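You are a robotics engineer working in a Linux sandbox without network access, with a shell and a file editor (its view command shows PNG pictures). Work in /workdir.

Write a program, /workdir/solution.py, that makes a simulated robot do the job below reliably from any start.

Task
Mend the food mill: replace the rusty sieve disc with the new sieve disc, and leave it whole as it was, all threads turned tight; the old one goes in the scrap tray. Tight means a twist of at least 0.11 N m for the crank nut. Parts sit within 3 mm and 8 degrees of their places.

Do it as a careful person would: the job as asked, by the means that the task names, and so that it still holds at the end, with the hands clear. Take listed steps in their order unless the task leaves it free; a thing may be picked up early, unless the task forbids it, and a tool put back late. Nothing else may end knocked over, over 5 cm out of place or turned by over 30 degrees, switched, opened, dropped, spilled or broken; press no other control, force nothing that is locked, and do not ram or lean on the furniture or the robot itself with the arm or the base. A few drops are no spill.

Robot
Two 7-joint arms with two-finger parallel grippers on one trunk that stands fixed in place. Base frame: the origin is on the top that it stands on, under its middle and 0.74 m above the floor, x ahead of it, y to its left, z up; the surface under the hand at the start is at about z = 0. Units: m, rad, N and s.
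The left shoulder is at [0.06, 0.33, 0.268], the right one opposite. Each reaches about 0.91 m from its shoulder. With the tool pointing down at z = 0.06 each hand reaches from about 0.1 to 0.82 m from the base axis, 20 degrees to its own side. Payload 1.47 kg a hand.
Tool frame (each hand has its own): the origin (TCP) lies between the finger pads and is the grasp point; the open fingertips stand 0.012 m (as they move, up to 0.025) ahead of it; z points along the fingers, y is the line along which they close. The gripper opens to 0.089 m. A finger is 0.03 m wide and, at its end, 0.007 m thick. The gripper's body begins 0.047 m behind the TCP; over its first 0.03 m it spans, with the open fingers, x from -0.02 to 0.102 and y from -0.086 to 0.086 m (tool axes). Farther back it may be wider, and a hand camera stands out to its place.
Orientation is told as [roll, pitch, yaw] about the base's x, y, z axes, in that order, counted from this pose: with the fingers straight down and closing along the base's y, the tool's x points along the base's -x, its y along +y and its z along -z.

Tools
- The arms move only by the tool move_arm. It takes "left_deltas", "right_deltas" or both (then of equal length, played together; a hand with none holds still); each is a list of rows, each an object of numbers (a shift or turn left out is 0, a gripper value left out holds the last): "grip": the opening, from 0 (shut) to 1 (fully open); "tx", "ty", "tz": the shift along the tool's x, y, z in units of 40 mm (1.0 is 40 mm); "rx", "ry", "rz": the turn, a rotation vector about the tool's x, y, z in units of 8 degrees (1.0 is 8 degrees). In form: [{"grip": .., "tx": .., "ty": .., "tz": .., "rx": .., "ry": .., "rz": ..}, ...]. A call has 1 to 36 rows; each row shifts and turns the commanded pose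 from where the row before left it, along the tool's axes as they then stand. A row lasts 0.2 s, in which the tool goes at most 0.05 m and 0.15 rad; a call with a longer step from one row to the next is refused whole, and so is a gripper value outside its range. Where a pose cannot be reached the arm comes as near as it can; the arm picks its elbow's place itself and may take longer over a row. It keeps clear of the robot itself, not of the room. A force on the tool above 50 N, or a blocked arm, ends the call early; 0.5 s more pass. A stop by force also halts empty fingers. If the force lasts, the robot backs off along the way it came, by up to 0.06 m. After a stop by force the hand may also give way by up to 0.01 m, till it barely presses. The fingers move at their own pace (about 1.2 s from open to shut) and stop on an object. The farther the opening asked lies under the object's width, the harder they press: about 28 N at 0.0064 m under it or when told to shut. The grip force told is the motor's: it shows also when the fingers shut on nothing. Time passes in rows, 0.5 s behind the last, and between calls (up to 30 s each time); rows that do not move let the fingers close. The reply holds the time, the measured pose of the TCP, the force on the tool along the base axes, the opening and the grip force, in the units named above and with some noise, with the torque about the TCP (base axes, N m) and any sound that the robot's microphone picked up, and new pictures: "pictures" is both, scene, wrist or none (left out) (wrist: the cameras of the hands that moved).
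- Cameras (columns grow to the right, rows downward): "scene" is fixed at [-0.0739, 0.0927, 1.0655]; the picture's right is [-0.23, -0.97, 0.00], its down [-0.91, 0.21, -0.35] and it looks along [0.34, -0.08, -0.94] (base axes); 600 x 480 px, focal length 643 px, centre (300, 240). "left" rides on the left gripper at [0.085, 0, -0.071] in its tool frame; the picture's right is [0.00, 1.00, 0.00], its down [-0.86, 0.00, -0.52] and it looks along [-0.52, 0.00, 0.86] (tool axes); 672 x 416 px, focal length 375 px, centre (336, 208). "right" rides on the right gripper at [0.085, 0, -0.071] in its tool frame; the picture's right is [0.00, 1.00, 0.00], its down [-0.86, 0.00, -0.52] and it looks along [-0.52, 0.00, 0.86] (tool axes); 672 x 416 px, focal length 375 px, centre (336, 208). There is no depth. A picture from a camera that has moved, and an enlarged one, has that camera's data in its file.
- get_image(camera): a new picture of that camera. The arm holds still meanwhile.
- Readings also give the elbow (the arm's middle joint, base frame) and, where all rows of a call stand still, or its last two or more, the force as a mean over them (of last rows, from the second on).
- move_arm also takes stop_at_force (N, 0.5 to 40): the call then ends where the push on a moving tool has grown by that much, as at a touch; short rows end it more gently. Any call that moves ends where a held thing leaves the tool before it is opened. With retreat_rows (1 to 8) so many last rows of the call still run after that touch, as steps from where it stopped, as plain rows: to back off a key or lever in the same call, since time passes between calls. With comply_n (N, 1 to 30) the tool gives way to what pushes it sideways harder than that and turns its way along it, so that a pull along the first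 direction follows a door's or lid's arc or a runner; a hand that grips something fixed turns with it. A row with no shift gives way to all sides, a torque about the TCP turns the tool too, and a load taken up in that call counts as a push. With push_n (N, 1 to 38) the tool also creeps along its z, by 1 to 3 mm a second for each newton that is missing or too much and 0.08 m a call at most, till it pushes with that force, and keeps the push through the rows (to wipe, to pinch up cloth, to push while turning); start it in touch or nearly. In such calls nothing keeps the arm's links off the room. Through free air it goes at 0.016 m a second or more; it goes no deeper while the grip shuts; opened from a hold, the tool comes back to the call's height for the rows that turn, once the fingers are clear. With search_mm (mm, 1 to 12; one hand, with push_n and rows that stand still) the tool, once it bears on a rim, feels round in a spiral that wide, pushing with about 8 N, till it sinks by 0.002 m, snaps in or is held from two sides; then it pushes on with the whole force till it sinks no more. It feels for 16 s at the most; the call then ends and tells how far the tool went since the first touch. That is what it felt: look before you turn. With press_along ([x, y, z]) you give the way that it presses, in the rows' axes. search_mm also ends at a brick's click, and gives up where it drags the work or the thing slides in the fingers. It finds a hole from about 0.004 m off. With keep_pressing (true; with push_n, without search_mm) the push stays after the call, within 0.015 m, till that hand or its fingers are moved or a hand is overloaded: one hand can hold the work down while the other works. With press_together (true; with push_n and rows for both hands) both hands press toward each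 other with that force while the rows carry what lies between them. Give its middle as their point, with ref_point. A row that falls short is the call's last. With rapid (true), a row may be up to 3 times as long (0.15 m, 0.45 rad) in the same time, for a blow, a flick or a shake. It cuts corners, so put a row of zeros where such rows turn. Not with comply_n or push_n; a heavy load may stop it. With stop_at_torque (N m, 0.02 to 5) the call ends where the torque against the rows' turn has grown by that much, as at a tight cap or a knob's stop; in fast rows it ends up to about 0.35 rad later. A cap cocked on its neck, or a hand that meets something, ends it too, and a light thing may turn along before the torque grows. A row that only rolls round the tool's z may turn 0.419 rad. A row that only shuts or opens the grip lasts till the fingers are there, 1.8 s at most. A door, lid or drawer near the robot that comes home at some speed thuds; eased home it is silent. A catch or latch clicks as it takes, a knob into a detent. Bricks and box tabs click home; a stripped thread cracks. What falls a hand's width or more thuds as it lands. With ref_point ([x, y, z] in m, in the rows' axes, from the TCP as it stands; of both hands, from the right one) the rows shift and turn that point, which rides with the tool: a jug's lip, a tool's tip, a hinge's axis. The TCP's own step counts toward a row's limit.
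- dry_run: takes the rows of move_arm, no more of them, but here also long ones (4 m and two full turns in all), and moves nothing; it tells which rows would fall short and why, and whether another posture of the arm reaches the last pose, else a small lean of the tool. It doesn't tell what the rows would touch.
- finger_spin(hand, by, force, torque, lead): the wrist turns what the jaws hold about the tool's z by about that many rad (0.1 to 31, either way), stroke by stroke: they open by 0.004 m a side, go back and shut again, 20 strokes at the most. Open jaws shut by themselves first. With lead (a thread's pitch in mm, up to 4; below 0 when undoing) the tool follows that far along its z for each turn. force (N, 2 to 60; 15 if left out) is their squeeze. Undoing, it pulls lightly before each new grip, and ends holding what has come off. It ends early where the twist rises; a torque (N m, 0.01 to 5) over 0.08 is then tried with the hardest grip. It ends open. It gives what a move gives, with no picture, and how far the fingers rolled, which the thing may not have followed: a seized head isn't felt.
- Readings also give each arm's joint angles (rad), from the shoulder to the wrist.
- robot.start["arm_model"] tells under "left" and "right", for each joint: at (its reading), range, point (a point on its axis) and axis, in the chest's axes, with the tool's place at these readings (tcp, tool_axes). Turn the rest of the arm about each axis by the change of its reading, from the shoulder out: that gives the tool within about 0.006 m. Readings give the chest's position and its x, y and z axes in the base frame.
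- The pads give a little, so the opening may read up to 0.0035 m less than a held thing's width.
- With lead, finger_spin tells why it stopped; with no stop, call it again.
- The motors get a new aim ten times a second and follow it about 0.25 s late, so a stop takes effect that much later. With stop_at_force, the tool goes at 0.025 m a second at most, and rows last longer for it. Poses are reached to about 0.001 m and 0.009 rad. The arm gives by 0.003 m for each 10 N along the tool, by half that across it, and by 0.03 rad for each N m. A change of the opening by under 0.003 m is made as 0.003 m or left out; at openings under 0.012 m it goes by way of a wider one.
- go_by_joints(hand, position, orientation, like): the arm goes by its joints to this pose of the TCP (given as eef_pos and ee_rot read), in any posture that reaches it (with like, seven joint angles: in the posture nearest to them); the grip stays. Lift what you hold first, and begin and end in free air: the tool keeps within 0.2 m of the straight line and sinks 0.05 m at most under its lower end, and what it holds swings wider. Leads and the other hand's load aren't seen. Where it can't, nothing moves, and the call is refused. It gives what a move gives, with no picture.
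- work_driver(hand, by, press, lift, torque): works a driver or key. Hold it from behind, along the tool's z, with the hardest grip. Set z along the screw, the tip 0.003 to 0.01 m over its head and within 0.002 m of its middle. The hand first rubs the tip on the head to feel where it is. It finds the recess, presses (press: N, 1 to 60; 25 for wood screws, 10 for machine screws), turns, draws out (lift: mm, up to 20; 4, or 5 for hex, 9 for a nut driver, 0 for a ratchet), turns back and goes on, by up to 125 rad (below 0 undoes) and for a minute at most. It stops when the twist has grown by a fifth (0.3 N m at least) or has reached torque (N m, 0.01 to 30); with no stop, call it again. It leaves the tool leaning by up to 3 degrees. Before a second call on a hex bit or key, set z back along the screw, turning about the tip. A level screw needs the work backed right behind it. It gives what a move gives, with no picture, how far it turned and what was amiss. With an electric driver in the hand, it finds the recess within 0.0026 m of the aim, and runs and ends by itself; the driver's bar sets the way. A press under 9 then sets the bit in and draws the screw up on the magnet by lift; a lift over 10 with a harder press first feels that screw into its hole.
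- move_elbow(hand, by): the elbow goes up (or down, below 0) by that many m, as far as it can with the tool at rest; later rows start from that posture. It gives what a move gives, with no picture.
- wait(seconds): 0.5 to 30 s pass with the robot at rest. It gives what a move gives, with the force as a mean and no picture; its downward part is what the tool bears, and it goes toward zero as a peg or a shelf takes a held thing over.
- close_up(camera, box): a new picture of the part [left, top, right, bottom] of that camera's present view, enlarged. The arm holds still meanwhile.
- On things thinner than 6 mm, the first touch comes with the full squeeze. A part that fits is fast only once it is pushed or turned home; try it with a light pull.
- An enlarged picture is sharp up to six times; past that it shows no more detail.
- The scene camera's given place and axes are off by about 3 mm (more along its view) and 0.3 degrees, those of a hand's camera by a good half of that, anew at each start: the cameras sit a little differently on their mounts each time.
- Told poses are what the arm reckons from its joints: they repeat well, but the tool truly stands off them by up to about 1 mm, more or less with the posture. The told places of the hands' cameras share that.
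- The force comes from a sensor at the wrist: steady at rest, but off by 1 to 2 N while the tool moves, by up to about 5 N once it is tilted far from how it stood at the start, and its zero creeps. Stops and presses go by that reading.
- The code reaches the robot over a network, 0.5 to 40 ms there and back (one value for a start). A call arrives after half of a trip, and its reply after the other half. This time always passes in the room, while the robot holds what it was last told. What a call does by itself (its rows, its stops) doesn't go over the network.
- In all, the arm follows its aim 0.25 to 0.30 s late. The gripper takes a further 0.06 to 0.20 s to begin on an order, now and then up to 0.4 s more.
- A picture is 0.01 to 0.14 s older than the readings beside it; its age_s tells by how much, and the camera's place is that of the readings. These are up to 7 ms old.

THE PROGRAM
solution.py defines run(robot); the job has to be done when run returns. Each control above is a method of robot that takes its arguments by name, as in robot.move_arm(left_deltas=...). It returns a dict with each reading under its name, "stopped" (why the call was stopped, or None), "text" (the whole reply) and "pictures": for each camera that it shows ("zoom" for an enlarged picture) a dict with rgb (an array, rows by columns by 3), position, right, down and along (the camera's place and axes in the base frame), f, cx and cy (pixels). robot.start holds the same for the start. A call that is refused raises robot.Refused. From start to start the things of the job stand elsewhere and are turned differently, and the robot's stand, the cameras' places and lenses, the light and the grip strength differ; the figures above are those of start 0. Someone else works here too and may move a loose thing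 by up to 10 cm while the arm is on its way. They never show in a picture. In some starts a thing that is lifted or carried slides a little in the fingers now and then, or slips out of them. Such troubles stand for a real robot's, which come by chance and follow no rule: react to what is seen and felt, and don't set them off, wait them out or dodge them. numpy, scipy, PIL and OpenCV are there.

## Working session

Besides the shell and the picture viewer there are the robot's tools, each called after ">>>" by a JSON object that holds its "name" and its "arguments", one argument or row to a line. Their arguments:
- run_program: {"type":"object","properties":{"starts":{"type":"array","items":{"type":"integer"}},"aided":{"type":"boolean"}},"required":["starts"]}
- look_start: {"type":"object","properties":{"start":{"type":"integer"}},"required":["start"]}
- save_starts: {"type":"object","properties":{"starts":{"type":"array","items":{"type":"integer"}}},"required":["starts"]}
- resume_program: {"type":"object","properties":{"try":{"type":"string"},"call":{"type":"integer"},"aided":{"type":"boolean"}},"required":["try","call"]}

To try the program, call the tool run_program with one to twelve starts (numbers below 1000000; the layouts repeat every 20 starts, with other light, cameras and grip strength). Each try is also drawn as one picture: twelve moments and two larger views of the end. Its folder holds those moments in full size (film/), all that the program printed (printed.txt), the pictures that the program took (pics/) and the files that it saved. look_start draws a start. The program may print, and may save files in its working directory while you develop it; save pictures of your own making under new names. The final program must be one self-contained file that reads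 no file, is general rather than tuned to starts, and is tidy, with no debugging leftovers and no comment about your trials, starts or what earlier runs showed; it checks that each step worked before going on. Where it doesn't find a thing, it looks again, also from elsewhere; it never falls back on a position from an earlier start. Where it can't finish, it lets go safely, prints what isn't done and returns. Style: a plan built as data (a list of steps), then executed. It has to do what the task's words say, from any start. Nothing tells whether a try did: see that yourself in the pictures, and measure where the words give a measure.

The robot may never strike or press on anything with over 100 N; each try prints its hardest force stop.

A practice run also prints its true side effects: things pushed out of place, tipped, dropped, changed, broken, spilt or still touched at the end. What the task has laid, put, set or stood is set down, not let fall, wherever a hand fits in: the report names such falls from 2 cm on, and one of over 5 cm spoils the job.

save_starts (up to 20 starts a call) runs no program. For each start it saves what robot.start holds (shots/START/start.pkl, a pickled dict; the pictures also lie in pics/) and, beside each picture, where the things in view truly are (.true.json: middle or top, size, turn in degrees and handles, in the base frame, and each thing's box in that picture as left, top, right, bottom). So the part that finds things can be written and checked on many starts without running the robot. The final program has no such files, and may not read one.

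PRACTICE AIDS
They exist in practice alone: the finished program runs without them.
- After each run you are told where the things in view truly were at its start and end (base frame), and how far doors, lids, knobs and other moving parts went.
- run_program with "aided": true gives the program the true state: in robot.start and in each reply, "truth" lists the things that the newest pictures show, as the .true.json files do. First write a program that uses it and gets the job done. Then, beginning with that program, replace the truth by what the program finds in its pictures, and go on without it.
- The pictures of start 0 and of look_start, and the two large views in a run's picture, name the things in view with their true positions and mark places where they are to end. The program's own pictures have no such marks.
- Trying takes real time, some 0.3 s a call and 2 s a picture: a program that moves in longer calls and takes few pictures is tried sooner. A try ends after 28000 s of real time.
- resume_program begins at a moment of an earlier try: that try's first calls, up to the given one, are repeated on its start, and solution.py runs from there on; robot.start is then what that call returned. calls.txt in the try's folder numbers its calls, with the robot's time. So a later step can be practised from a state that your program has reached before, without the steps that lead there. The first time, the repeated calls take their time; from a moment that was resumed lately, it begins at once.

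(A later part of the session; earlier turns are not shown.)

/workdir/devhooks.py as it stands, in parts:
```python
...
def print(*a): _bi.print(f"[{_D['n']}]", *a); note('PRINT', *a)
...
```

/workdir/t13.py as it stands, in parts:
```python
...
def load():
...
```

```bash
cd /workdir; cat lg.sh; ./lg.sh 040_start62 80 165 260 | grep -v "truth food\|handle\|rim \|anchors\|tug\|undo \|snug"; sed -n 95,145p runs/040_start62/calls.txt | cut -c1-200
```

```text
#!/bin/bash
# lg.sh run from to [width]
awk -v a=$2 -v b=$3 '{match($0,/\[[0-9]+/); n=substr($0,RSTART+1,RLENGTH-1)+0; if(n>=a&&n<=b) print}' runs/$1/log.txt | sed 's/array//g; s/np.float64//g; s/  */ /g' | cut -c1-${4:-170}
 [84 167s] spot [ 0.4 -0.42 0. ] 0.4559
 [85 167s] chosen right 0.0 35 0 [ 0.4 -0.42 0.0275] [0. 0. 0.] 0.9
 [89 175s] held crank nut 0.6871 [ -1.6 -0.4 -27.7] [ 0.0864 -0.3043 -0. ] 0.0 | 0.6875 [ -0.5 -0.4 -28.7] [-0.1199 0.3519 -0. ] 0.0
 [89 175s] truth crank nut err mm [-0.1 -0.4 -0.4] yaw 96.6 -143.0 tilt 0.2 0 at [0.399, -0.419, 0.098]
 [89 175s] ground 96 96
 [90 175s] chosen right 0.0007 35 0 [ 0.4007 -0.4213 0.0277] [-0.0071 -0.3162 -0. ] 1.0469
 [92 182s] contact True 0.0002 0.0306
 [95 185s] standing crank nut [(0.56, ([ 0.4 , -0.421, 0. ]), 1.0)]
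 [95 185s] truth crank nut err mm [-0.1 -0.8 -0.5] yaw 87.7 -152.0 tilt 0.0 0 at [0.4, -0.42, 0.009]
 [95 185s] ===== lift the crank off and lay it aside
 [96 185s] chosen right 0.0241 2 0 [ 0.3097 -0.0894 0.122 ] [0. 0. 0.] 2.3481
 [99 190s] near crank 0.7192 [309. -87.1 98.8] -81.764 [ 0.2 21.3 -0. ] 1
 [99 190s] truth crank err mm [ 0. 1.6 -0.1] yaw -81.8 -81.0 tilt 21.3 22 at [0.314, -0.124, 0.103]
 [103 197s] near crank 0.8179 [309. -87.8 98.7] -81.6225 [ 0.5 21.3 -0. ] 1
 [103 197s] truth crank err mm [ 0.1 1. -0.2] yaw -81.6 -81.0 tilt 21.3 22 at [0.314, -0.124, 0.103]
 [105 202s] spot [0.19 0.09 0. ] 0.6251
 [106 202s] chosen right 0.0228 35 0 [0.1769 0.1181 0.0278] [-0.3975 -0.1234 -0. ] 2.4451
 [110 209s] held crank 0.7473 [ 0.5 -0.4 -27.5] [0.3804 0.6216 0. ] 0.5774 | 0.7532 [ 0.3 -0.4 -27.2] [0.3835 0.624 0. ] 0.6197
 [110 209s] truth crank err mm [ 0.5 1.3 -1. ] yaw -63.8 -64.0 tilt 0.6 0 at [0.19, 0.087, 0.108]
 [110 209s] ground 66 66
 [111 209s] chosen right 0.0085 35 0 [0.1813 0.1196 0.0275] [-0.3728 -0.6262 0. ] 2.5866
 [113 217s] contact True -0.0008 0.2093
 [116 220s] standing crank [(0.85, ([0.18 , 0.118, 0. ]), 1.0)]
 [116 220s] truth crank err mm [ 0.3 1.9 -0.2] yaw -73.4 -73.0 tilt 0.0 0 at [0.189, 0.086, 0.017]
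 [116 220s] ===== lift the paddle out and lay it aside
 [117 220s] dry right hand would fall short: row 1 (row 1: the arm would meet the other arm; short by 0.008 m and 0.0 rad; another posture of the arm reaches the last pose)
 [118 220s] dry right hand would fall short: row 1 (row 1: the arm would meet the other arm; short by 0.008 m and 0.0 rad; another posture of the arm reaches the last pose)
 [119 220s] dry right hand would fall short: row 1 (row 1: the arm would meet the other arm; short by 0.008 m and 0.0 rad; another posture of the arm reaches the last pose)
 [120 220s] dry right hand would fall short: row 1 (row 1: the arm would meet the other arm; short by 0.008 m and 0.0 rad; another posture of the arm reaches the last pose)
 [121 220s] dry right hand would fall short: row 1 (row 1: the arm would meet the other arm; short by 0.008 m and 0.0 rad; another posture of the arm reaches the last pose)
 [122 220s] dry right hand would fall short: row 1 (row 1: the arm would meet the other arm; short by 0.008 m and 0.0 rad; another posture of the arm reaches the last pose)
 [123 220s] dry right hand would fall short: row 1 (row 1: the arm would meet the other arm; short by 0.008 m and 0.0 rad; another posture of the arm reaches the last pose)
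 [124 220s] dry right hand would fall short: row 1 (row 1: the arm would meet the other arm; short by 0.008 m and 0.0 rad; another posture of the arm reaches the last pose)
 [125 220s] dry right hand would fall short: row 1 (row 1: the arm would meet the other arm; short by 0.008 m and 0.0 rad; another posture of the arm reaches the last pose)
 [126 220s] dry right hand would fall short: row 1 (row 1: the arm would meet the other arm; short by 0.008 m and 0.0 rad; another posture of the arm reaches the last pose)
 [127 220s] dry right hand would fall short: row 1 (row 1: the arm would meet the other arm; short by 0.008 m and 0.0 rad; another posture of the arm reaches the last pose)
 [128 220s] dry right hand would fall short: row 1 (row 1: the arm would meet the other arm; short by 0.008 m and 0.0 rad; another posture of the arm reaches the last pose)
 [129 220s] dry right hand would fall short: row 1 (row 1: the arm would meet the other arm; short by 0.008 m and 0.0 rad; another posture of the arm reaches the last pose)
 [130 220s] dry right hand would fall short: row 1 (row 1: the arm would meet the other arm; short by 0.008 m and 0.0 rad; another posture of the arm reaches the last pose)
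 [131 220s] dry right hand would fall short: row 1 (row 1: the arm would meet the other arm; short by 0.008 m and 0.0 rad; another posture of the arm reaches the last pose)
 [132 220s] dry right hand would fall short: row 1 (row 1: the arm would meet the other arm; short by 0.008 m and 0.0 rad; another posture of the arm reaches the last pose)
 [133 220s] dry right hand would fall short: row 1 (row 1: the arm would meet the other arm; short by 0.008 m and 0.0 rad; another posture of the arm reaches the last pose)
 [134 220s] dry right hand would fall short: row 1 (row 1: the arm would meet the other arm; short by 0.008 m and 0.0 rad; another posture of the arm reaches the last pose)
 [135 220s] dry right hand would fall short: row 1 (row 1: the arm would meet the other arm; short by 0.008 m and 0.0 rad; another posture of the arm reaches the last pose)
 [136 220s] dry right hand would fall short: row 1 (row 1: the arm would meet the other arm; short by 0.008 m and 0.0 rad; another posture of the arm reaches the last pose)
 [136 220s] none right 42 20 0.0011
 [139 223s] PRINT lift the paddle out and lay it aside: go_by_joints was refused: it found no way there; nothing moved
 [140 224s] ===== lift the paddle out and lay it aside
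 [141 224s] dry right hand would fall short: row 1 (row 1: the arm would meet the other arm; short by 0.008 m and 0.0 rad; another posture of the arm reaches the last pose)
 [142 224s] dry right hand would fall short: row 1 (row 1: the arm would meet the other arm; short by 0.008 m and 0.0 rad; another posture of the arm reaches the last pose)
 [143 224s] dry right hand would fall short: row 1 (row 1: the arm would meet the other arm; short by 0.008 m and 0.0 rad; another posture of the arm reaches the last pose)
 [144 224s] dry right hand would fall short: row 1 (row 1: the arm would meet the other arm; short by 0.008 m and 0.0 rad; another posture of the arm reaches the last pose)
 [145 224s] dry right hand would fall short: row 1 (row 1: the arm would meet the other arm; short by 0.008 m and 0.0 rad; another posture of the arm reaches the last pose)
 [146 224s] dry right hand would fall short: row 1 (row 1: the arm would meet the other arm; short by 0.008 m and 0.0 rad; another posture of the arm reaches the last pose)
 [147 224s] dry right hand would fall short: row 1 (row 1: the arm would meet the other arm; short by 0.008 m and 0.0 rad; another posture of the arm reaches the last pose)
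 [148 224s] dry right hand would fall short: row 1 (row 1: the arm would meet the other arm; short by 0.008 m and 0.0 rad; another posture of the arm reaches the last pose)
 [149 224s] dry right hand would fall short: row 1 (row 1: the arm would meet the other arm; short by 0.008 m and 0.0 rad; another posture of the arm reaches the last pose)
 [150 224s] dry right hand would fall short: row 1 (row 1: the arm would meet the other arm; short by 0.008 m and 0.0 rad; another posture of the arm reaches the last pose)
 [151 224s] dry right hand would fall short: row 1 (row 1: the arm would meet the other arm; short by 0.008 m and 0.0 rad; another posture of the arm reaches the last pose)
 [152 224s] dry right hand would fall short: row 1 (row 1: the arm would meet the other arm; short by 0.008 m and 0.0 rad; another posture of the arm reaches the last pose)
 [153 224s] dry right hand would fall short: row 1 (row 1: the arm would meet the other arm; short by 0.008 m and 0.0 rad; another posture of the arm reaches the last pose)
 [154 224s] dry right hand would fall short: row 1 (row 1: the arm would meet the other arm; short by 0.008 m and 0.0 rad; another posture of the arm reaches the last pose)
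 [155 224s] dry right hand would fall short: row 1 (row 1: the arm would meet the other arm; short by 0.008 m and 0.0 rad; another posture of the arm reaches the last pose)
 [156 224s] dry right hand would fall short: row 1 (row 1: the arm would meet the other arm; short by 0.008 m and 0.0 rad; another posture of the arm reaches the last pose)
 [157 224s] dry right hand would fall short: row 1 (row 1: the arm would meet the other arm; short by 0.008 m and 0.0 rad; another posture of the arm reaches the last pose)
 [158 224s] dry right hand would fall short: row 1 (row 1: the arm would meet the other arm; short by 0.008 m and 0.0 rad; another posture of the arm reaches the last pose)
 [159 224s] dry right hand would fall short: row 1 (row 1: the arm would meet the other arm; short by 0.008 m and 0.0 rad; another posture of the arm reaches the last pose)
 [160 224s] dry right hand would fall short: row 1 (row 1: the arm would meet the other arm; short by 0.008 m and 0.0 rad; another posture of the arm reaches the last pose)
 [160 224s] none right 42 20 0.0003
 [163 227s] PRINT lift the paddle out and lay it aside: go_by_joints was refused: it found no way there; nothing moved
 [164 228s] ===== lift the paddle out and lay it aside
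 [165 228s] dry right hand would fall short: row 1 (row 1: the arm would meet the other arm; short by 0.008 m and 0.0 rad; another posture of the arm reaches the last pose)
95 185.3 s get_image
96 185.4 s dry_run
97 187.4 s move_arm
98 190.5 s move_arm
99 190.6 s get_image
100 192.8 s move_arm
101 196.1 s move_arm
102 196.9 s move_arm
103 196.9 s get_image
104 198.4 s move_arm
105 202.2 s move_arm
106 202.3 s dry_run
107 205.1 s move_arm
108 208.1 s move_arm
109 209.4 s move_arm
110 209.4 s get_image
111 209.8 s dry_run
112 211.3 s move_arm
113 216.6 s move_arm
114 217.8 s move_arm
115 219.7 s move_arm
116 219.8 s get_image
117 219.9 s dry_run
118 220.0 s dry_run
119 220.0 s dry_run
120 220.0 s dry_run
121 220.1 s dry_run
122 220.1 s dry_run
123 220.1 s dry_run
124 220.2 s dry_run
125 220.2 s dry_run
126 220.2 s dry_run
127 220.2 s dry_run
128 220.3 s dry_run
129 220.3 s dry_run
130 220.3 s dry_run
131 220.4 s dry_run
132 220.4 s dry_run
133 220.4 s dry_run
134 220.5 s dry_run
135 220.5 s dry_run
136 220.5 s dry_run
137 221.9 s move_arm
138 222.7 s move_arm
139 223.4 s move_arm
140 224.2 s move_arm
141 224.3 s dry_run
142 224.3 s dry_run
143 224.3 s dry_run
144 224.4 s dry_run
145 224.4 s dry_run
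```

View /workdir/runs/040_start62/film.png

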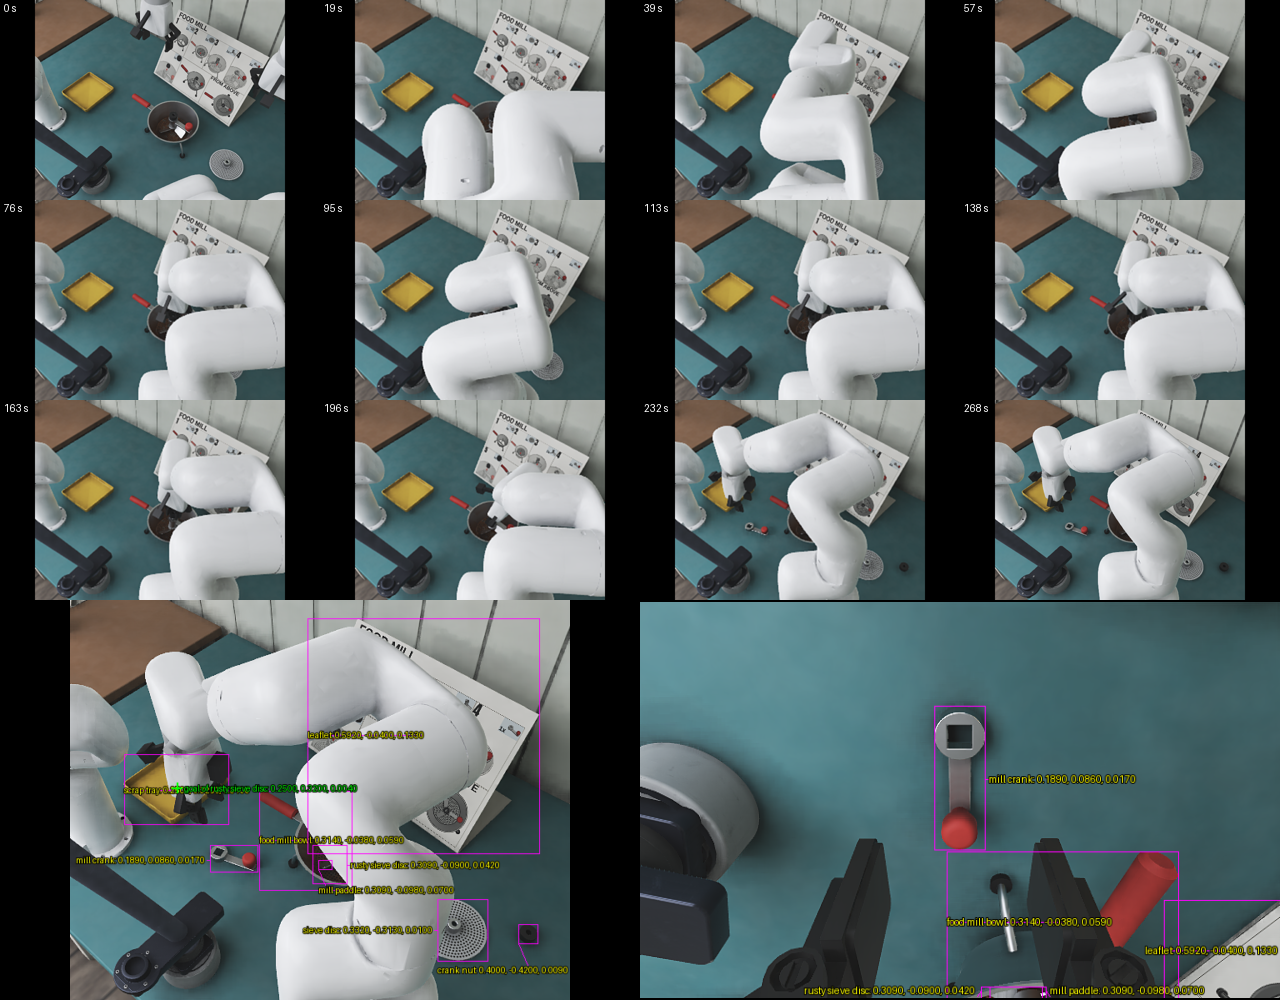

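```bash
cd /workdir; ./lg.sh 040_start74 96 172 240 | grep -v "truth food\|handle\|rim \|tug\|undo \|snug"; grep -h " dry " runs/0[34]*/log.txt | sed 's/.*would fall short: //' | sed 's/[0-9.]\+/N/g' | cut -c1-110 | sort | uniq -c | sort -rn | head -20
```

```text
 [97 195s] contact True -0.0009 0.6366
 [100 198s] standing crank nut [(0.54, ([ 0.33 , -0.428, 0. ]), 1.0), (0.54, ([ 0.33 , -0.428, 0. ]), 1.0)]
 [100 198s] truth crank nut err mm [-0.1 0.6 -0.5] yaw 0.0 69.0 tilt 0.0 0 at [0.33, -0.429, 0.009]
 [100 198s] ===== lift the crank off and lay it aside
 [101 198s] chosen right 0.0229 2 0 [ 0.2419 -0.0519 0.122 ] [0. 0. 0.] 2.5896
 [104 204s] near crank 0.7786 [241.1 -51.2 97.6] -89.4501 [-0.1 15.3 -0. ] 1
 [104 204s] truth crank err mm [ 0.4 1.8 -0.6] yaw -89.5 -89.0 tilt 15.3 16 at [0.241, -0.088, 0.106]
 [108 210s] near crank 0.7843 [241.2 -51.6 97.4] -89.4124 [-0.2 15.2 -0. ] 1
 [108 210s] truth crank err mm [ 0.6 1.4 -0.7] yaw -89.4 -89.0 tilt 15.2 16 at [0.241, -0.088, 0.106]
 [110 214s] STOP move_arm stopped in row 8 (right hand): the held thing left the tool; the commanded pose is now the measured one
 [110 214s] PRINT lift the crank off and lay it aside: the crank slipped out of the fingers
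 [118 227s] near paddle 0.6122 [241.3 -51.5 36. ] -84.7132 [0. 0. 0.] 1
 [118 227s] anchors 133
 [118 227s] anchors 0
 [118 227s] fallen crank 0.56x313@(0.286,-0.067,0.055)/166 -0.05x330@(0.241,-0.052,0.093)/1 -0.05x333@(0.242,-0.051,0.133)/15
 [118 227s] truth crank err mm [-0.1 1.2 0.6] yaw -7.5 -151.0 tilt 166.0 166 at [0.255, -0.084, 0.045]
 [118 227s] none right 0 0 0
 [133 263s] mount left [ 1.4 -0.7 0.8] [ 0.0595 -0.0984 0. ] [0.85, 0.93, 0.94, 0.86]
 [133 263s] none left 0 0 0
 [138 276s] none right 0 0 0
 [138 276s] none left 0 0 0
 [139 276s] chosen right 0.0005 42 0 [ 0.2414 -0.0512 0.1 ] [0. 0. 0.] 4.5667
 [147 298s] near paddle 0.5983 [241.5 -51.8 36. ] -84.585 [0. 0. 0.] 1
 [147 298s] truth paddle err mm [1.4 0.3 0. ] yaw -84.6 -84.0 tilt 0.0 0 at [0.241, -0.061, 0.07]
 [149 305s] spot [ 0.44 -0.48 0. ] 0.6008
 [150 305s] chosen right 0.0008 35 0 [ 0.4402 -0.4788 0.0626] [ 0.3438 -0.2865 0. ] 4.2028
 [154 313s] held paddle 0.5914 [ -0.9 -0.2 -64.6] [0.2707 0.2394 0. ] -9.2939 | 0.5368 [ -1. 0. -65.2] [ 0.7129 -0.134 0. ] -7.7404
 [154 313s] truth paddle err mm [-0.2 -1. 0.4] yaw -151.2 -150.0 tilt 0.2 0 at [0.433, -0.483, 0.122]
 [154 313s] ground 74 54
 [154 313s] PRINT lift the crank off and lay it aside: something lies on the chosen place
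 [155 317s] spot [ 0.25 -0.52 0. ] 0.7762
 [156 317s] chosen right 0.0332 35 0 [ 0.2507 -0.52 0.0629] [ 0.3205 -0.1669 0. ] 5.4018
 [160 325s] held paddle 0.6038 [ -1.5 0.3 -64.8] [0.2306 0.4008 0. ] -0.5118 | 0.6164 [ -1.2 0.3 -65.2] [ 0.4619 0.2993 -0. ] -0.5355
 [160 325s] truth paddle err mm [-0.5 0.7 -0.2] yaw 116.0 117.0 tilt 0.2 0 at [0.246, -0.512, 0.122]
 [160 325s] ground 73 53
 [160 325s] PRINT lift the crank off and lay it aside: something lies on the chosen place
 [161 328s] spot [ 0.39 -0.2 0. ] 0.9284
 [162 328s] chosen right 0.0725 35 0 [ 0.3912 -0.1989 0.063 ] [ 0.4561 -0.0756 -0. ] 5.4015
 [169 340s] held paddle 0.5993 [ -0.4 0. -64.9] [0.4577 0.1018 0. ] 0.7388 | 0.6029 [ -0.2 -0. -65.1] [0.5563 0.1131 0. ] 0.5097
 [169 340s] truth paddle err mm [-0.4 0.2 0.2] yaw -176.6 -176.0 tilt 0.3 0 at [0.382, -0.2, 0.122]
 [169 340s] ground 75 56
 [169 340s] PRINT lift the crank off and lay it aside: something lies on the chosen place
 [170 344s] spot [ 0.4 -0.36 0. ] 0.9314
 [171 344s] chosen right 0.0072 35 0 [ 0.4003 -0.3602 0.0632] [ 0.2608 -0.3897 0. ] 5.0996
    240 row N (row N: the arm would meet the other arm; short by N m and N rad; another posture of the arm reaches the
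     30 row N, N, N, N, N (row N: joint N, N at its end (N is at the shoulder); short by N m and N rad; another postur
     27 row N, N, N, N (row N: joint N, N at its end (N is at the shoulder); short by N m and N rad; another posture o
     26 row N, N, N, N, N, N (row N: joint N, N at its end (N is at the shoulder); short by N m and N rad; another pos
     10 row N, N, N, N, N, N, N (row N: joint N, N at its end (N is at the shoulder); short by N m and N rad; another 
      6 row N, N, N, N, N, N, N, N (row N: joint N, N at its end (N is at the shoulder); short by N m and N rad; anoth
      4 row N, N, N, N (row N: the arm is stretched; short by N m and N rad; another posture of the arm reaches the la
      4 row N, N, N (row N: the arm is stretched; short by N m and N rad; another posture of the arm reaches the last 
      4 row N, N (row N: the arm is stretched; short by N m and N rad; another posture of the arm reaches the last pos
      2 row N, N, N, N, N, N, N, N, N, N, N (row N: joint N, N at its end (N is at the shoulder); short by N m and N r
      2 row N, N, N, N, N, N, N, N, N, N (row N: joint N, N at its end (N is at the shoulder); short by N m and N rad;
      2 row N (row N: the arm would meet the robot's body; short by N m and N rad; another posture of the arm reaches 
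      1 row N, N, N, N, N, N, N, N, N, N (row N: the arm is stretched; short by N m and N rad; no clear posture reache
      1 row N, N, N, N, N, N, N, N, N (row N: joint N, N at its end (N is at the shoulder); short by N m and N rad; an
      1 row N, N, N, N, N, N, N, N, N (row N: joint N at its end (N is at the shoulder); short by N m and N rad; anoth
      1 row N, N, N, N, N, N, N, N (row N: the arm is stretched; short by N m and N rad; no clear posture reaches the 
      1 row N, N, N, N (row N: joint N at its end (N is at the shoulder); short by N m and N rad; another posture of t
      1 row N, N, N (row N: the arm would meet the robot's body; short by N m and N rad; another posture of the arm re
      1 row N, N, N (row N: joint N, N at its end (N is at the shoulder); short by N m and N rad; another posture of t
      1 row N, N (row N: the arm would meet the other arm; short by N m and N rad; another posture of the arm reaches 
```

View /workdir/runs/040_start74/film.png

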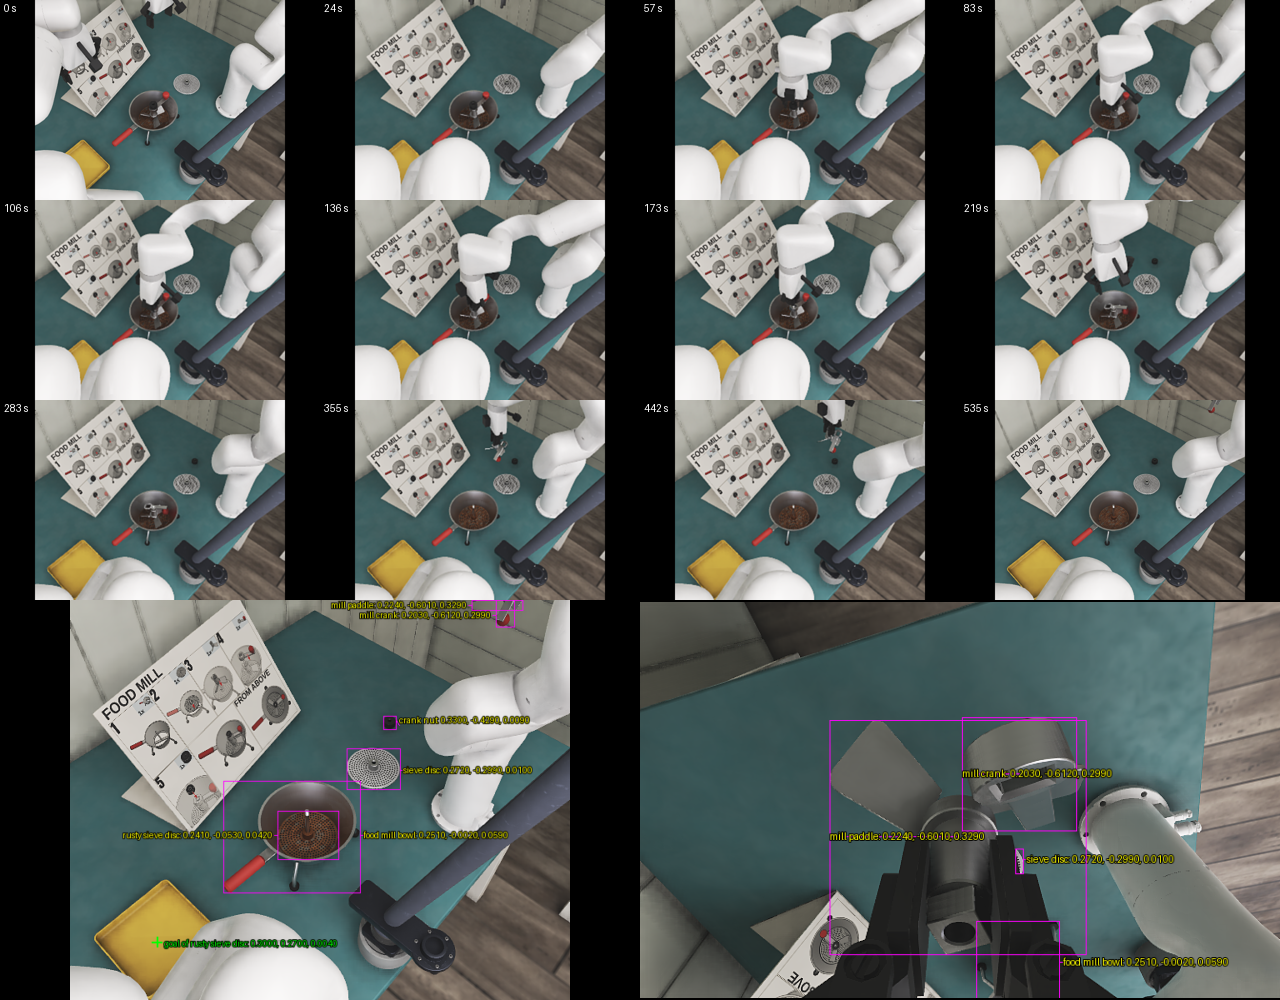

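```bash
cd /workdir; cat lastv.py t10.py t11.py t7.py | head -120; python3 - <<'E'
import pickle
V=pickle.load(open('/workdir/runs/040_start74/views.pkl','rb'))
print([v['n'] for v in V])
E
```

```text
# lastv.py run:n ...   the view logged at or before call n, with the beliefs drawn
from t7 import *
ims=[]; sc=float(os.environ.get('S',0.65))
for a in sys.argv[1:]:
    run,ns=a.split(':'); V=runviews(G,run)
    for n in map(int,ns.split(',')):
        v=V(max(k for k in V.ns if k<=n)); it=[(k.shape,p) for k,p in v.lying.items()]+([(v.part.shape,v.hand_pose@v.hold)] if v.part else [])
        im=draw(v,it if os.environ.get('D','1')=='1' else []); cv2.putText(im,f"{run[4:]} {v.e['n']}",(5,20),0,0.6,(255,255,255),2); ims.append(im)
sheet(ims,int(os.environ.get('C',3)),scale=sc)
# offline test of the grasp choice for found poses:  t10.py run:n ...
from t9 import *
F=pickle.load(open('found.pkl','rb'))
for c in cases(sys.argv[1:]):
    if not F.get(c): continue
    part=NAME[c[2]]; job,vs=scene(*c[:2]); job.put(part,Pose(*F[c])); hand=job.right; hand.link.readings.update({'right_joint angles':vs[-1].e['joints']}); t0=time.process_time()
    o=sorted(job.ways_to_take(hand,part,part.all_holds),key=lambda o:o[0])
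    print(c,len(o),f'{time.process_time()-t0:.0f}s',*[f"| {k:.1f} w{h.width} s{h.spread} lean{np.degrees(p[1].lean[:2]).round()} ht{np.degrees(h.pose.tilt):.0f}" for k,p,h in o[:1]+[x for x in o if x[2].width!=o[0][2].width][:1]])
from t9 import *
from collections import Counter
F=pickle.load(open('found.pkl','rb'))
for c in cases(sys.argv[1:]):
    if not F.get(c): continue
    part=NAME[c[2]]; job,vs=scene(*c[:2]); job.put(part,Pose(*F[c])); hand=job.right; hand.link.readings.update({'right_joint angles':vs[-1].e['joints']})
    pose=job.pose_of(part); m=job.mill.inverse()@pose
    print(c, 'middle in mill', m.apply(part.shape.middle).round(4), 'r', np.hypot(*m.apply(part.shape.middle)[:2]).round(4),'axis', m.R[:,2].round(2), {k.name:round(np.degrees(v.yaw)) for k,v in job.fitted.items()})
    for drop in ([],[CRANK],[CRANK,PADDLE]):
        for d in drop: job.fitted.pop(d,None)
        relief=job.relief(but=part); res=[]
        for hold in part.all_holds:
            grasp=pose@hold.pose.inverse()
            if grasp.tilt>1.15: continue
            v=replace(hold,spread=0.009)
            if not fits_round(hold.pose.apply(part.shape.cloud), v): continue
            pts=grasp.apply(swept_hull(v.opening))
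            tops, bottoms = (sample(layers, *relief.cells(pts).T, nearest=True) for layers in (relief.tops, relief.bottoms))
            hit=((bottoms < pts[:, 2:]) & (pts[:, 2:] < tops))[:,0]
            res.append((hit.sum(),hold.width,round(np.degrees(grasp.tilt)),grasp.p[2].round(3), job.mill.inverse().apply(pts[hit]).mean(0).round(3) if hit.any() else None, swept_hull(v.opening)[hit].mean(0).round(3) if hit.any() else None))
        res.sort(key=lambda r:r[0]); print(' without',[d.name for d in drop],len(res), sum(r[0]<=8 for r in res)); 
        for r in res[:4]: print('    ',r)
from dev import *
import sys
G={'note':note}; G.update(compare=lambda *a:0); exec(src(),G); globals().update({k:v for k,v in G.items() if k[0]!='_'})
def others(v,part): return [(k.shape,v.mill@p) for k,p in v.fitted.items() if k is not part]+[(k.shape,p) for k,p in v.lying.items() if k is not part]+[(RIM,v.mill)]
TN={NEW_DISC:'sieve disc',PADDLE:'mill paddle',CRANK:'mill crank',NUT:'crank nut',OLD_DISC:'rusty sieve disc'}
CASES=[('030_start4',(194,196,198),NEW_DISC),('030_start4',(200,202,204),CRANK),('030_start4',(200,202,204),PADDLE),('030_start4',(223,225,227),NUT)]
if __name__=='__main__':
  ims=[]
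  for run,ns,part in CASES:
    V=runviews(G,run); vs=[V(n) for n in ns if n in V.E]; t0=time.time()
    t=next(v.truth[TN[part]] for v in vs if TN[part] in v.truth)
    pose=find_fallen(vs,part,vs[0].hand_pose.p,0.22,vs[0].mill,others(vs[0],part))
    print(part.name,len(vs),t['centre'],t['tilt'],'->',pose and (pose.apply(part.shape.middle),np.degrees(pose.tilt)),round(time.time()-t0,1),'s')
    ims.append(draw(vs[1],[(part.shape,pose)],2,crop=(t['centre'],(390,330))))
  sheet(ims,4)
[5, 7, 9, 12, 14, 16, 18, 20, 23, 25, 28, 31, 90, 100, 104, 108, 114, 116, 118, 127, 129, 131, 133, 144, 147, 154, 160, 169, 179, 189, 199, 209, 219, 228, 234, 240, 246, 255, 264]
```

```bash
cd /workdir; export OMP_NUM_THREADS=1 OPENBLAS_NUM_THREADS=1; python3 t9.py 040_start74:118 040_start71 w=190; cp a.png b.png; python3 t11.py 040_start74:118; D=0 S=0.95 C=2 python3 lastv.py 040_start74:114,116,147,154
```

```text
0 040_74 118 crank z0.24 d0.04 t166 -> err 9 | [134, 0] 3s 0.55x309@(0.286,-0.068,0.054)/166 -0.04x325@(0.241,-0.052,0.093)/2
1 040_71 172 rusty z0.24 d0.0 t0 -> err 1 | [16743, 49] 5s 0.70x365@(0.250,-0.034,0.032)/0 0.65x317@(0.250,-0.034,0.035)/179 -0.12x58@(0.287,0.167,0.048)/128
2 040_71 301 crank z0.24 d0.03 t0 -> err 3 | [0, 145] 2s 0.84x320@(0.349,-0.424,-0.000)/1 0.00x0@(0.249,-0.033,0.094)/0
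('040_start74', 118, 'crank') middle in mill [0.0293 0.0179 0.0515] r 0.0343 axis [ 0.06 -0.23 -0.97] {'rusty sieve disc': 0, 'paddle': 2}
 without [] 1404 0
     (np.int64(20), 0.0329, 2, np.float64(0.068), array([0.046, 0.061, 0.07 ]), array([-0.011,  0.034,  0.002]))
     (np.int64(21), 0.0329, 10, np.float64(0.067), array([0.035, 0.051, 0.059]), array([-0.006,  0.021, -0.01 ]))
     (np.int64(22), 0.0329, 2, np.float64(0.068), array([0.023, 0.039, 0.054]), array([-0.002,  0.008, -0.014]))
     (np.int64(24), 0.0329, 14, np.float64(0.069), array([0.038, 0.053, 0.066]), array([ 0.009, -0.025, -0.001]))
 without ['crank'] 1404 0
     (np.int64(20), 0.0329, 2, np.float64(0.068), array([0.046, 0.061, 0.07 ]), array([-0.011,  0.034,  0.002]))
     (np.int64(21), 0.0329, 10, np.float64(0.067), array([0.035, 0.051, 0.059]), array([-0.006,  0.021, -0.01 ]))
     (np.int64(22), 0.0329, 2, np.float64(0.068), array([0.023, 0.039, 0.054]), array([-0.002,  0.008, -0.014]))
     (np.int64(24), 0.0329, 14, np.float64(0.069), array([0.038, 0.053, 0.066]), array([ 0.009, -0.025, -0.001]))
 without ['crank', 'paddle'] 1404 1
     (np.int64(8), 0.016, 35, np.float64(0.078), array([0.088, 0.003, 0.087]), array([0.015, 0.042, 0.023]))
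     (np.int64(9), 0.016, 23, np.float64(0.078), array([0.069, 0.004, 0.087]), array([-0.007, -0.025,  0.015]))
     (np.int64(9), 0.016, 35, np.float64(0.083), array([0.04 , 0.004, 0.099]), array([-0.003, -0.001,  0.018]))
     (np.int64(9), 0.016, 23, np.float64(0.078), array([0.069, 0.004, 0.087]), array([0.007, 0.025, 0.015]))
```

View /workdir/a.png

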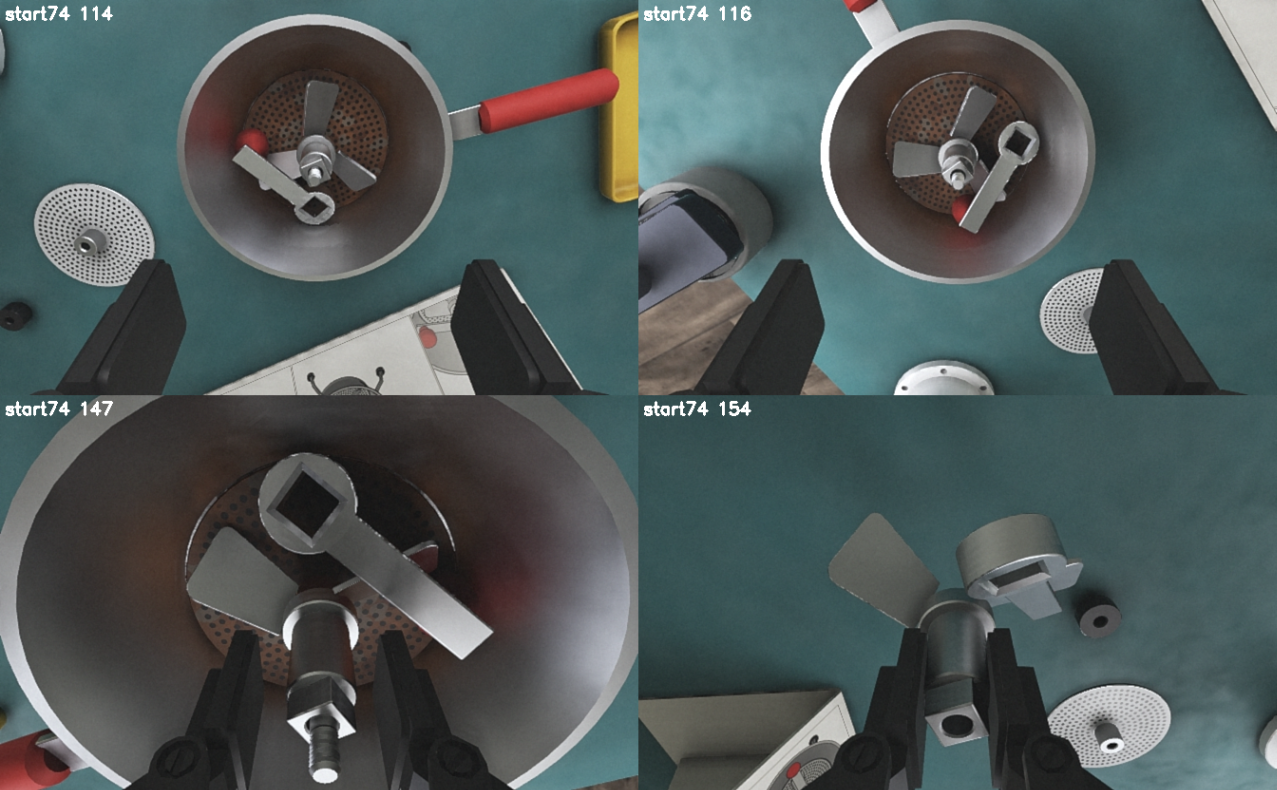

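```bash
cd /workdir; grep -h " dry " runs/0[34]*/log.txt | sed 's/.*dry //' | grep -v "meet the other arm; short by 0.008" | cut -c1-200 | shuf -n 6 --random-source=solution.py; cat build.py ed.py; ./lg.sh 040_start71 225 262 200 | grep -v "truth food\|handle\|rim \|tug\|undo \|snug"
```

```text
right hand would fall short: row 17, 18 (row 17: joint 2, 4, 7 at its end (1 is at the shoulder); short by 0.041 m and 0.0 rad; another posture of the arm reaches the last pose)
right hand would fall short: row 6, 7, 8, 9, 10, 11 (row 6: joint 1, 5 at its end (1 is at the shoulder); short by 0.002 m and 0.052 rad; another posture of the arm reaches the last pose)
right hand would fall short: row 1, 6, 7, 8, 9 (row 1: joint 5, 6 at its end (1 is at the shoulder); short by 0.03 m and 0.0 rad; another posture of the arm reaches the last pose)
right hand would fall short: row 1, 6, 7, 8, 9, 10 (row 1: joint 5, 6 at its end (1 is at the shoulder); short by 0.03 m and 0.0 rad; another posture of the arm reaches the last pose)
right hand would fall short: row 1, 6, 7, 8, 9, 10 (row 1: joint 5, 6 at its end (1 is at the shoulder); short by 0.03 m and 0.0 rad; another posture of the arm reaches the last pose)
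right hand would fall short: row 7, 8, 9, 10, 11, 12, 13, 14 (row 7: the arm is stretched; short by 0.075 m and 0.105 rad; no clear posture reaches the last pose from here; it does with the tool turne
import glob, sys, re
s=''.join(open(f).read() for f in sorted(glob.glob('/workdir/src/*.py')))
if 'final' in sys.argv: s=''.join(l for l in s.splitlines(True) if not l.rstrip().endswith('#D'))
else:
    s+=open('/workdir/devhooks.py').read()
    for f in sys.argv[1:]:
        s+= "\n_RESUME = %r\n" % open(f).read() if f.endswith('.txt') else open(f).read()
compile(s,'solution.py','exec'); open('/workdir/solution.py','w').write(s); print(len(s.splitlines()),'lines')
def sub(f,a,b,n=1):
    f='/workdir/src/'+f if '/' not in f else f
    s=open(f).read(); assert s.count(a)>=1,(f,a); assert n==0 or s.count(a)==1,('ambiguous',f,a); open(f,'w').write(s.replace(a,b))
 [227 415s] near new sieve disc 0.8039 [249. -32.4 31.4] 35.8237 [ 0.5867 0.389 -0. ] 1
 [227 415s] truth new sieve disc err mm [ 0. 0.6 -0.6] yaw 35.8 -68.0 tilt 0.7 0 at [0.249, -0.033, 0.042]
 [227 415s] ===== put the paddle back
 [228 415s] chosen right 0.0424 126 0 [ 0.4407 -0.1501 0.064 ] [ 0. 0. -0.] 1.972
 [232 422s] standing paddle [(0.74, ([ 0.441, -0.15 , 0. ]), 1.0)]
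 [232 422s] truth paddle err mm [0.3 0.2 0. ] yaw -104.9 -104.0 tilt 0.0 0 at [0.438, -0.159, 0.034]
 [236 427s] near paddle 0.6858 [ 440.6 -150. 0. ] -104.787 [0. 0. 0.] 1
 [236 427s] truth paddle err mm [0.5 0.3 0. ] yaw -104.8 -104.0 tilt 0.0 0 at [0.438, -0.159, 0.034]
 [240 434s] held paddle 0.6575 [ 1.3 -0.1 -64. ] [ 0.0405 0.1571 -0. ] -5.7367 | 0.6521 [ 1.2 -0.2 -64. ] [-0.0428 0.1121 -0. ] -5.9059
 [240 434s] truth paddle err mm [-0.3 0.4 -0.6] yaw -101.4 -101.0 tilt 0.1 0 at [0.248, -0.042, 0.181]
 [243 440s] enter [ 0.2483 -0.0306 0.1689] [ 0.2486 -0.0307 0.1 ]
 [246 447s] down 0.0062 [-0.1, 0.1, 0.7]
 [246 447s] PRINT put the paddle back: the paddle sticks on the post
 [247 452s] spot [ 0.36 -0.22 0. ] 0.3033
 [248 452s] chosen right 0.0121 35 0 [ 0.3611 -0.2191 0.0623] [-0.0985 -0.1289 0. ] 2.7014
 [252 459s] held paddle 0.4009 [ -2.2 -0.2 -64.1] [ 0.5215 -0.2806 0. ] 0.2557 | 0.663 [ 1.7 -0.4 -70.4] [ 0.1649 -0.0973 0. ] -0.0272
 [252 459s] truth paddle err mm [-0.5 -0. -0.4] yaw -157.8 -157.0 tilt 0.5 0 at [0.352, -0.223, 0.116]
 [252 459s] ground 65 63
 [253 459s] chosen right 0.0026 35 0 [ 0.3614 -0.2193 0.0687] [-0.1139 0.1539 0. ] 2.7005
 [255 465s] contact True 0.002 0.3014
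 [258 468s] standing paddle [(0.74, ([ 0.361, -0.22 , -0. ]), 1.0)]
 [258 468s] truth paddle err mm [-0.8 0.5 0. ] yaw -157.9 -157.0 tilt 0.0 0 at [0.353, -0.224, 0.034]
 [258 468s] ===== put the paddle back
 [259 468s] chosen right 0.0019 126 0 [ 0.3605 -0.2199 0.064 ] [ 0. 0. -0.] 2.6578
```

```bash
cd /workdir; ./lg.sh 040_start73 268 290 200 | grep -v "truth food\|handle\|rim \|tug\|undo \|snug"; ./lg.sh 040_start73 340 360 200 | grep -v "tug\|undo \|snug"; D=0 S=0.95 C=2 python3 lastv.py 040_start73:274,278,345,347
```

```text
 [270 483s] near crank 0.7358 [281. -89.4 94.8] -77.0772 [1.1 9. 0. ] 1
 [270 483s] truth crank err mm [ 0.3 -0.5 -0.5] yaw -77.1 -77.0 tilt 9.0 10 at [0.288, -0.122, 0.107]
 [270 483s] ===== start the crank nut on its thread
 [271 483s] chosen right 0.0003 126 0 [ 0.4104 -0.36 0.0275] [0. 0. 0.] 2.0948
 [275 491s] standing crank nut [(0.6, ([ 0.41, -0.36, 0. ]), 1.0)]
 [275 491s] truth crank nut err mm [-0.7 -0.7 -0.5] yaw 97.9 113.0 tilt 0.0 0 at [0.411, -0.359, 0.009]
 [278 496s] near crank nut 0.0141 [ 403.8 -358.5 0. ] 97.9409 [0. 0. 0.] 1
 [278 496s] PRINT start the crank nut on its thread: the crank nut is not where it was expected
 [279 503s] ===== start the crank nut on its thread
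 [280 503s] chosen right 0.0012 126 0 [ 0.4103 -0.3597 0.0275] [0. 0. 0.] 2.0956
 [284 509s] standing crank nut [(0.01, ([ 0.398, -0.371, 0. ]), 0.0), (0.74, ([ 0.363, -0.406, 0. ]), 1.0)]
 [284 509s] truth crank nut err mm [-0. -1.2 -0.5] yaw 0.0 114.0 tilt 0.0 0 at [0.363, -0.405, 0.009]
 [285 509s] chosen right 0.0013 126 0 [ 0.363 -0.4062 0.0275] [ 0. 0. -0.] 2.0836
 [290 518s] standing crank nut [(0.65, ([ 0.363, -0.406, 0. ]), 1.0)]
 [290 518s] truth crank nut err mm [-0.2 -1.2 -0.5] yaw 97.9 114.0 tilt 0.0 0 at [0.363, -0.405, 0.009]
 [342 646s] ===== check that the mill is whole
 [345 649s] rim 0.9534 [ 0.2823 -0.0897 0. ]
 [345 649s] handle 0.7359 -80.7548
 [345 649s] truth food mill bowl err mm [ 0.7 -0.7 0. ] yaw -80.8 -81.0 tilt 0.0 0 at [0.282, -0.037, 0.059]
 [347 652s] rim 0.8752 [ 0.282 -0.0896 0. ]
 [347 652s] handle 0.7562 -80.9074
 [347 652s] truth food mill bowl err mm [ 0.4 -0.6 0. ] yaw -80.9 -81.0 tilt 0.0 0 at [0.282, -0.037, 0.059]
 [347 652s] near crank nut 0.6291 [282.1 -89.4 108.5] -80.9074 [-0.469 0.6391 -0. ] 1
 [347 652s] truth crank nut err mm [ 0.1 -0.4 -0. ] yaw -80.9 -93.0 tilt 0.8 0 at [0.282, -0.089, 0.117]
 [347 652s] near crank 0.5604 [283.3 -87.5 95.7] -83.2838 [1.6 5.1 0. ] 2
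 [347 652s] truth crank err mm [-0.2 -0.4 -0.4] yaw -83.3 -82.0 tilt 5.4 1 at [0.287, -0.12, 0.11]
 [347 652s] PRINT check that the mill is whole: the crank does not sit in its place
 [347 652s] ===== check that the mill is whole
 [350 657s] rim 0.8653 [ 0.2821 -0.0895 0. ]
 [350 657s] truth food mill bowl err mm [ 0.5 -0.5 0. ] yaw -80.9 -81.0 tilt 0.0 0 at [0.282, -0.037, 0.059]
 [352 661s] rim 0.9612 [ 0.2821 -0.0894 0. ]
 [352 661s] handle -0.1242 -83.7193
 [352 661s] truth food mill bowl err mm [ 0.5 -0.4 0. ] yaw -80.9 -81.0 tilt 0.0 0 at [0.282, -0.037, 0.059]
 [352 661s] near crank nut 0.6871 [282. -89.3 108.7] -80.9109 [-0.6274 0.5258 0. ] 1
 [352 661s] truth crank nut err mm [-0. -0.3 0.2] yaw -80.9 -93.0 tilt 0.8 0 at [0.282, -0.089, 0.117]
 [352 661s] near crank 0.6271 [282.8 -88.8 93.9] -81.4741 [ 1.8 0.8 -0. ] 1
 [352 661s] truth crank err mm [ 0. -0.5 0.2] yaw -81.5 -82.0 tilt 2.0 1 at [0.287, -0.12, 0.11]
 [352 661s] near paddle 0.5961 [282.3 -89.1 35.4] -81.9491 [-0.41 0.4526 -0. ] 1
 [352 661s] truth paddle err mm [ 0.7 -1. -0.6] yaw -81.9 -81.0 tilt 0.6 0 at [0.283, -0.097, 0.07]
 [352 661s] near new sieve disc 0.7094 [281.6 -89.4 31.7] 47.6874 [-0.2611 -0.0477 -0. ] 1
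 [352 661s] truth new sieve disc err mm [-0.4 -0.4 -0.3] yaw 47.7 -84.0 tilt 0.3 0 at [0.282, -0.089, 0.042]
 [352 661s] ===== take the hands clear
 [357 673s] PRINT The mill is mended.
 [357 673s] end
```

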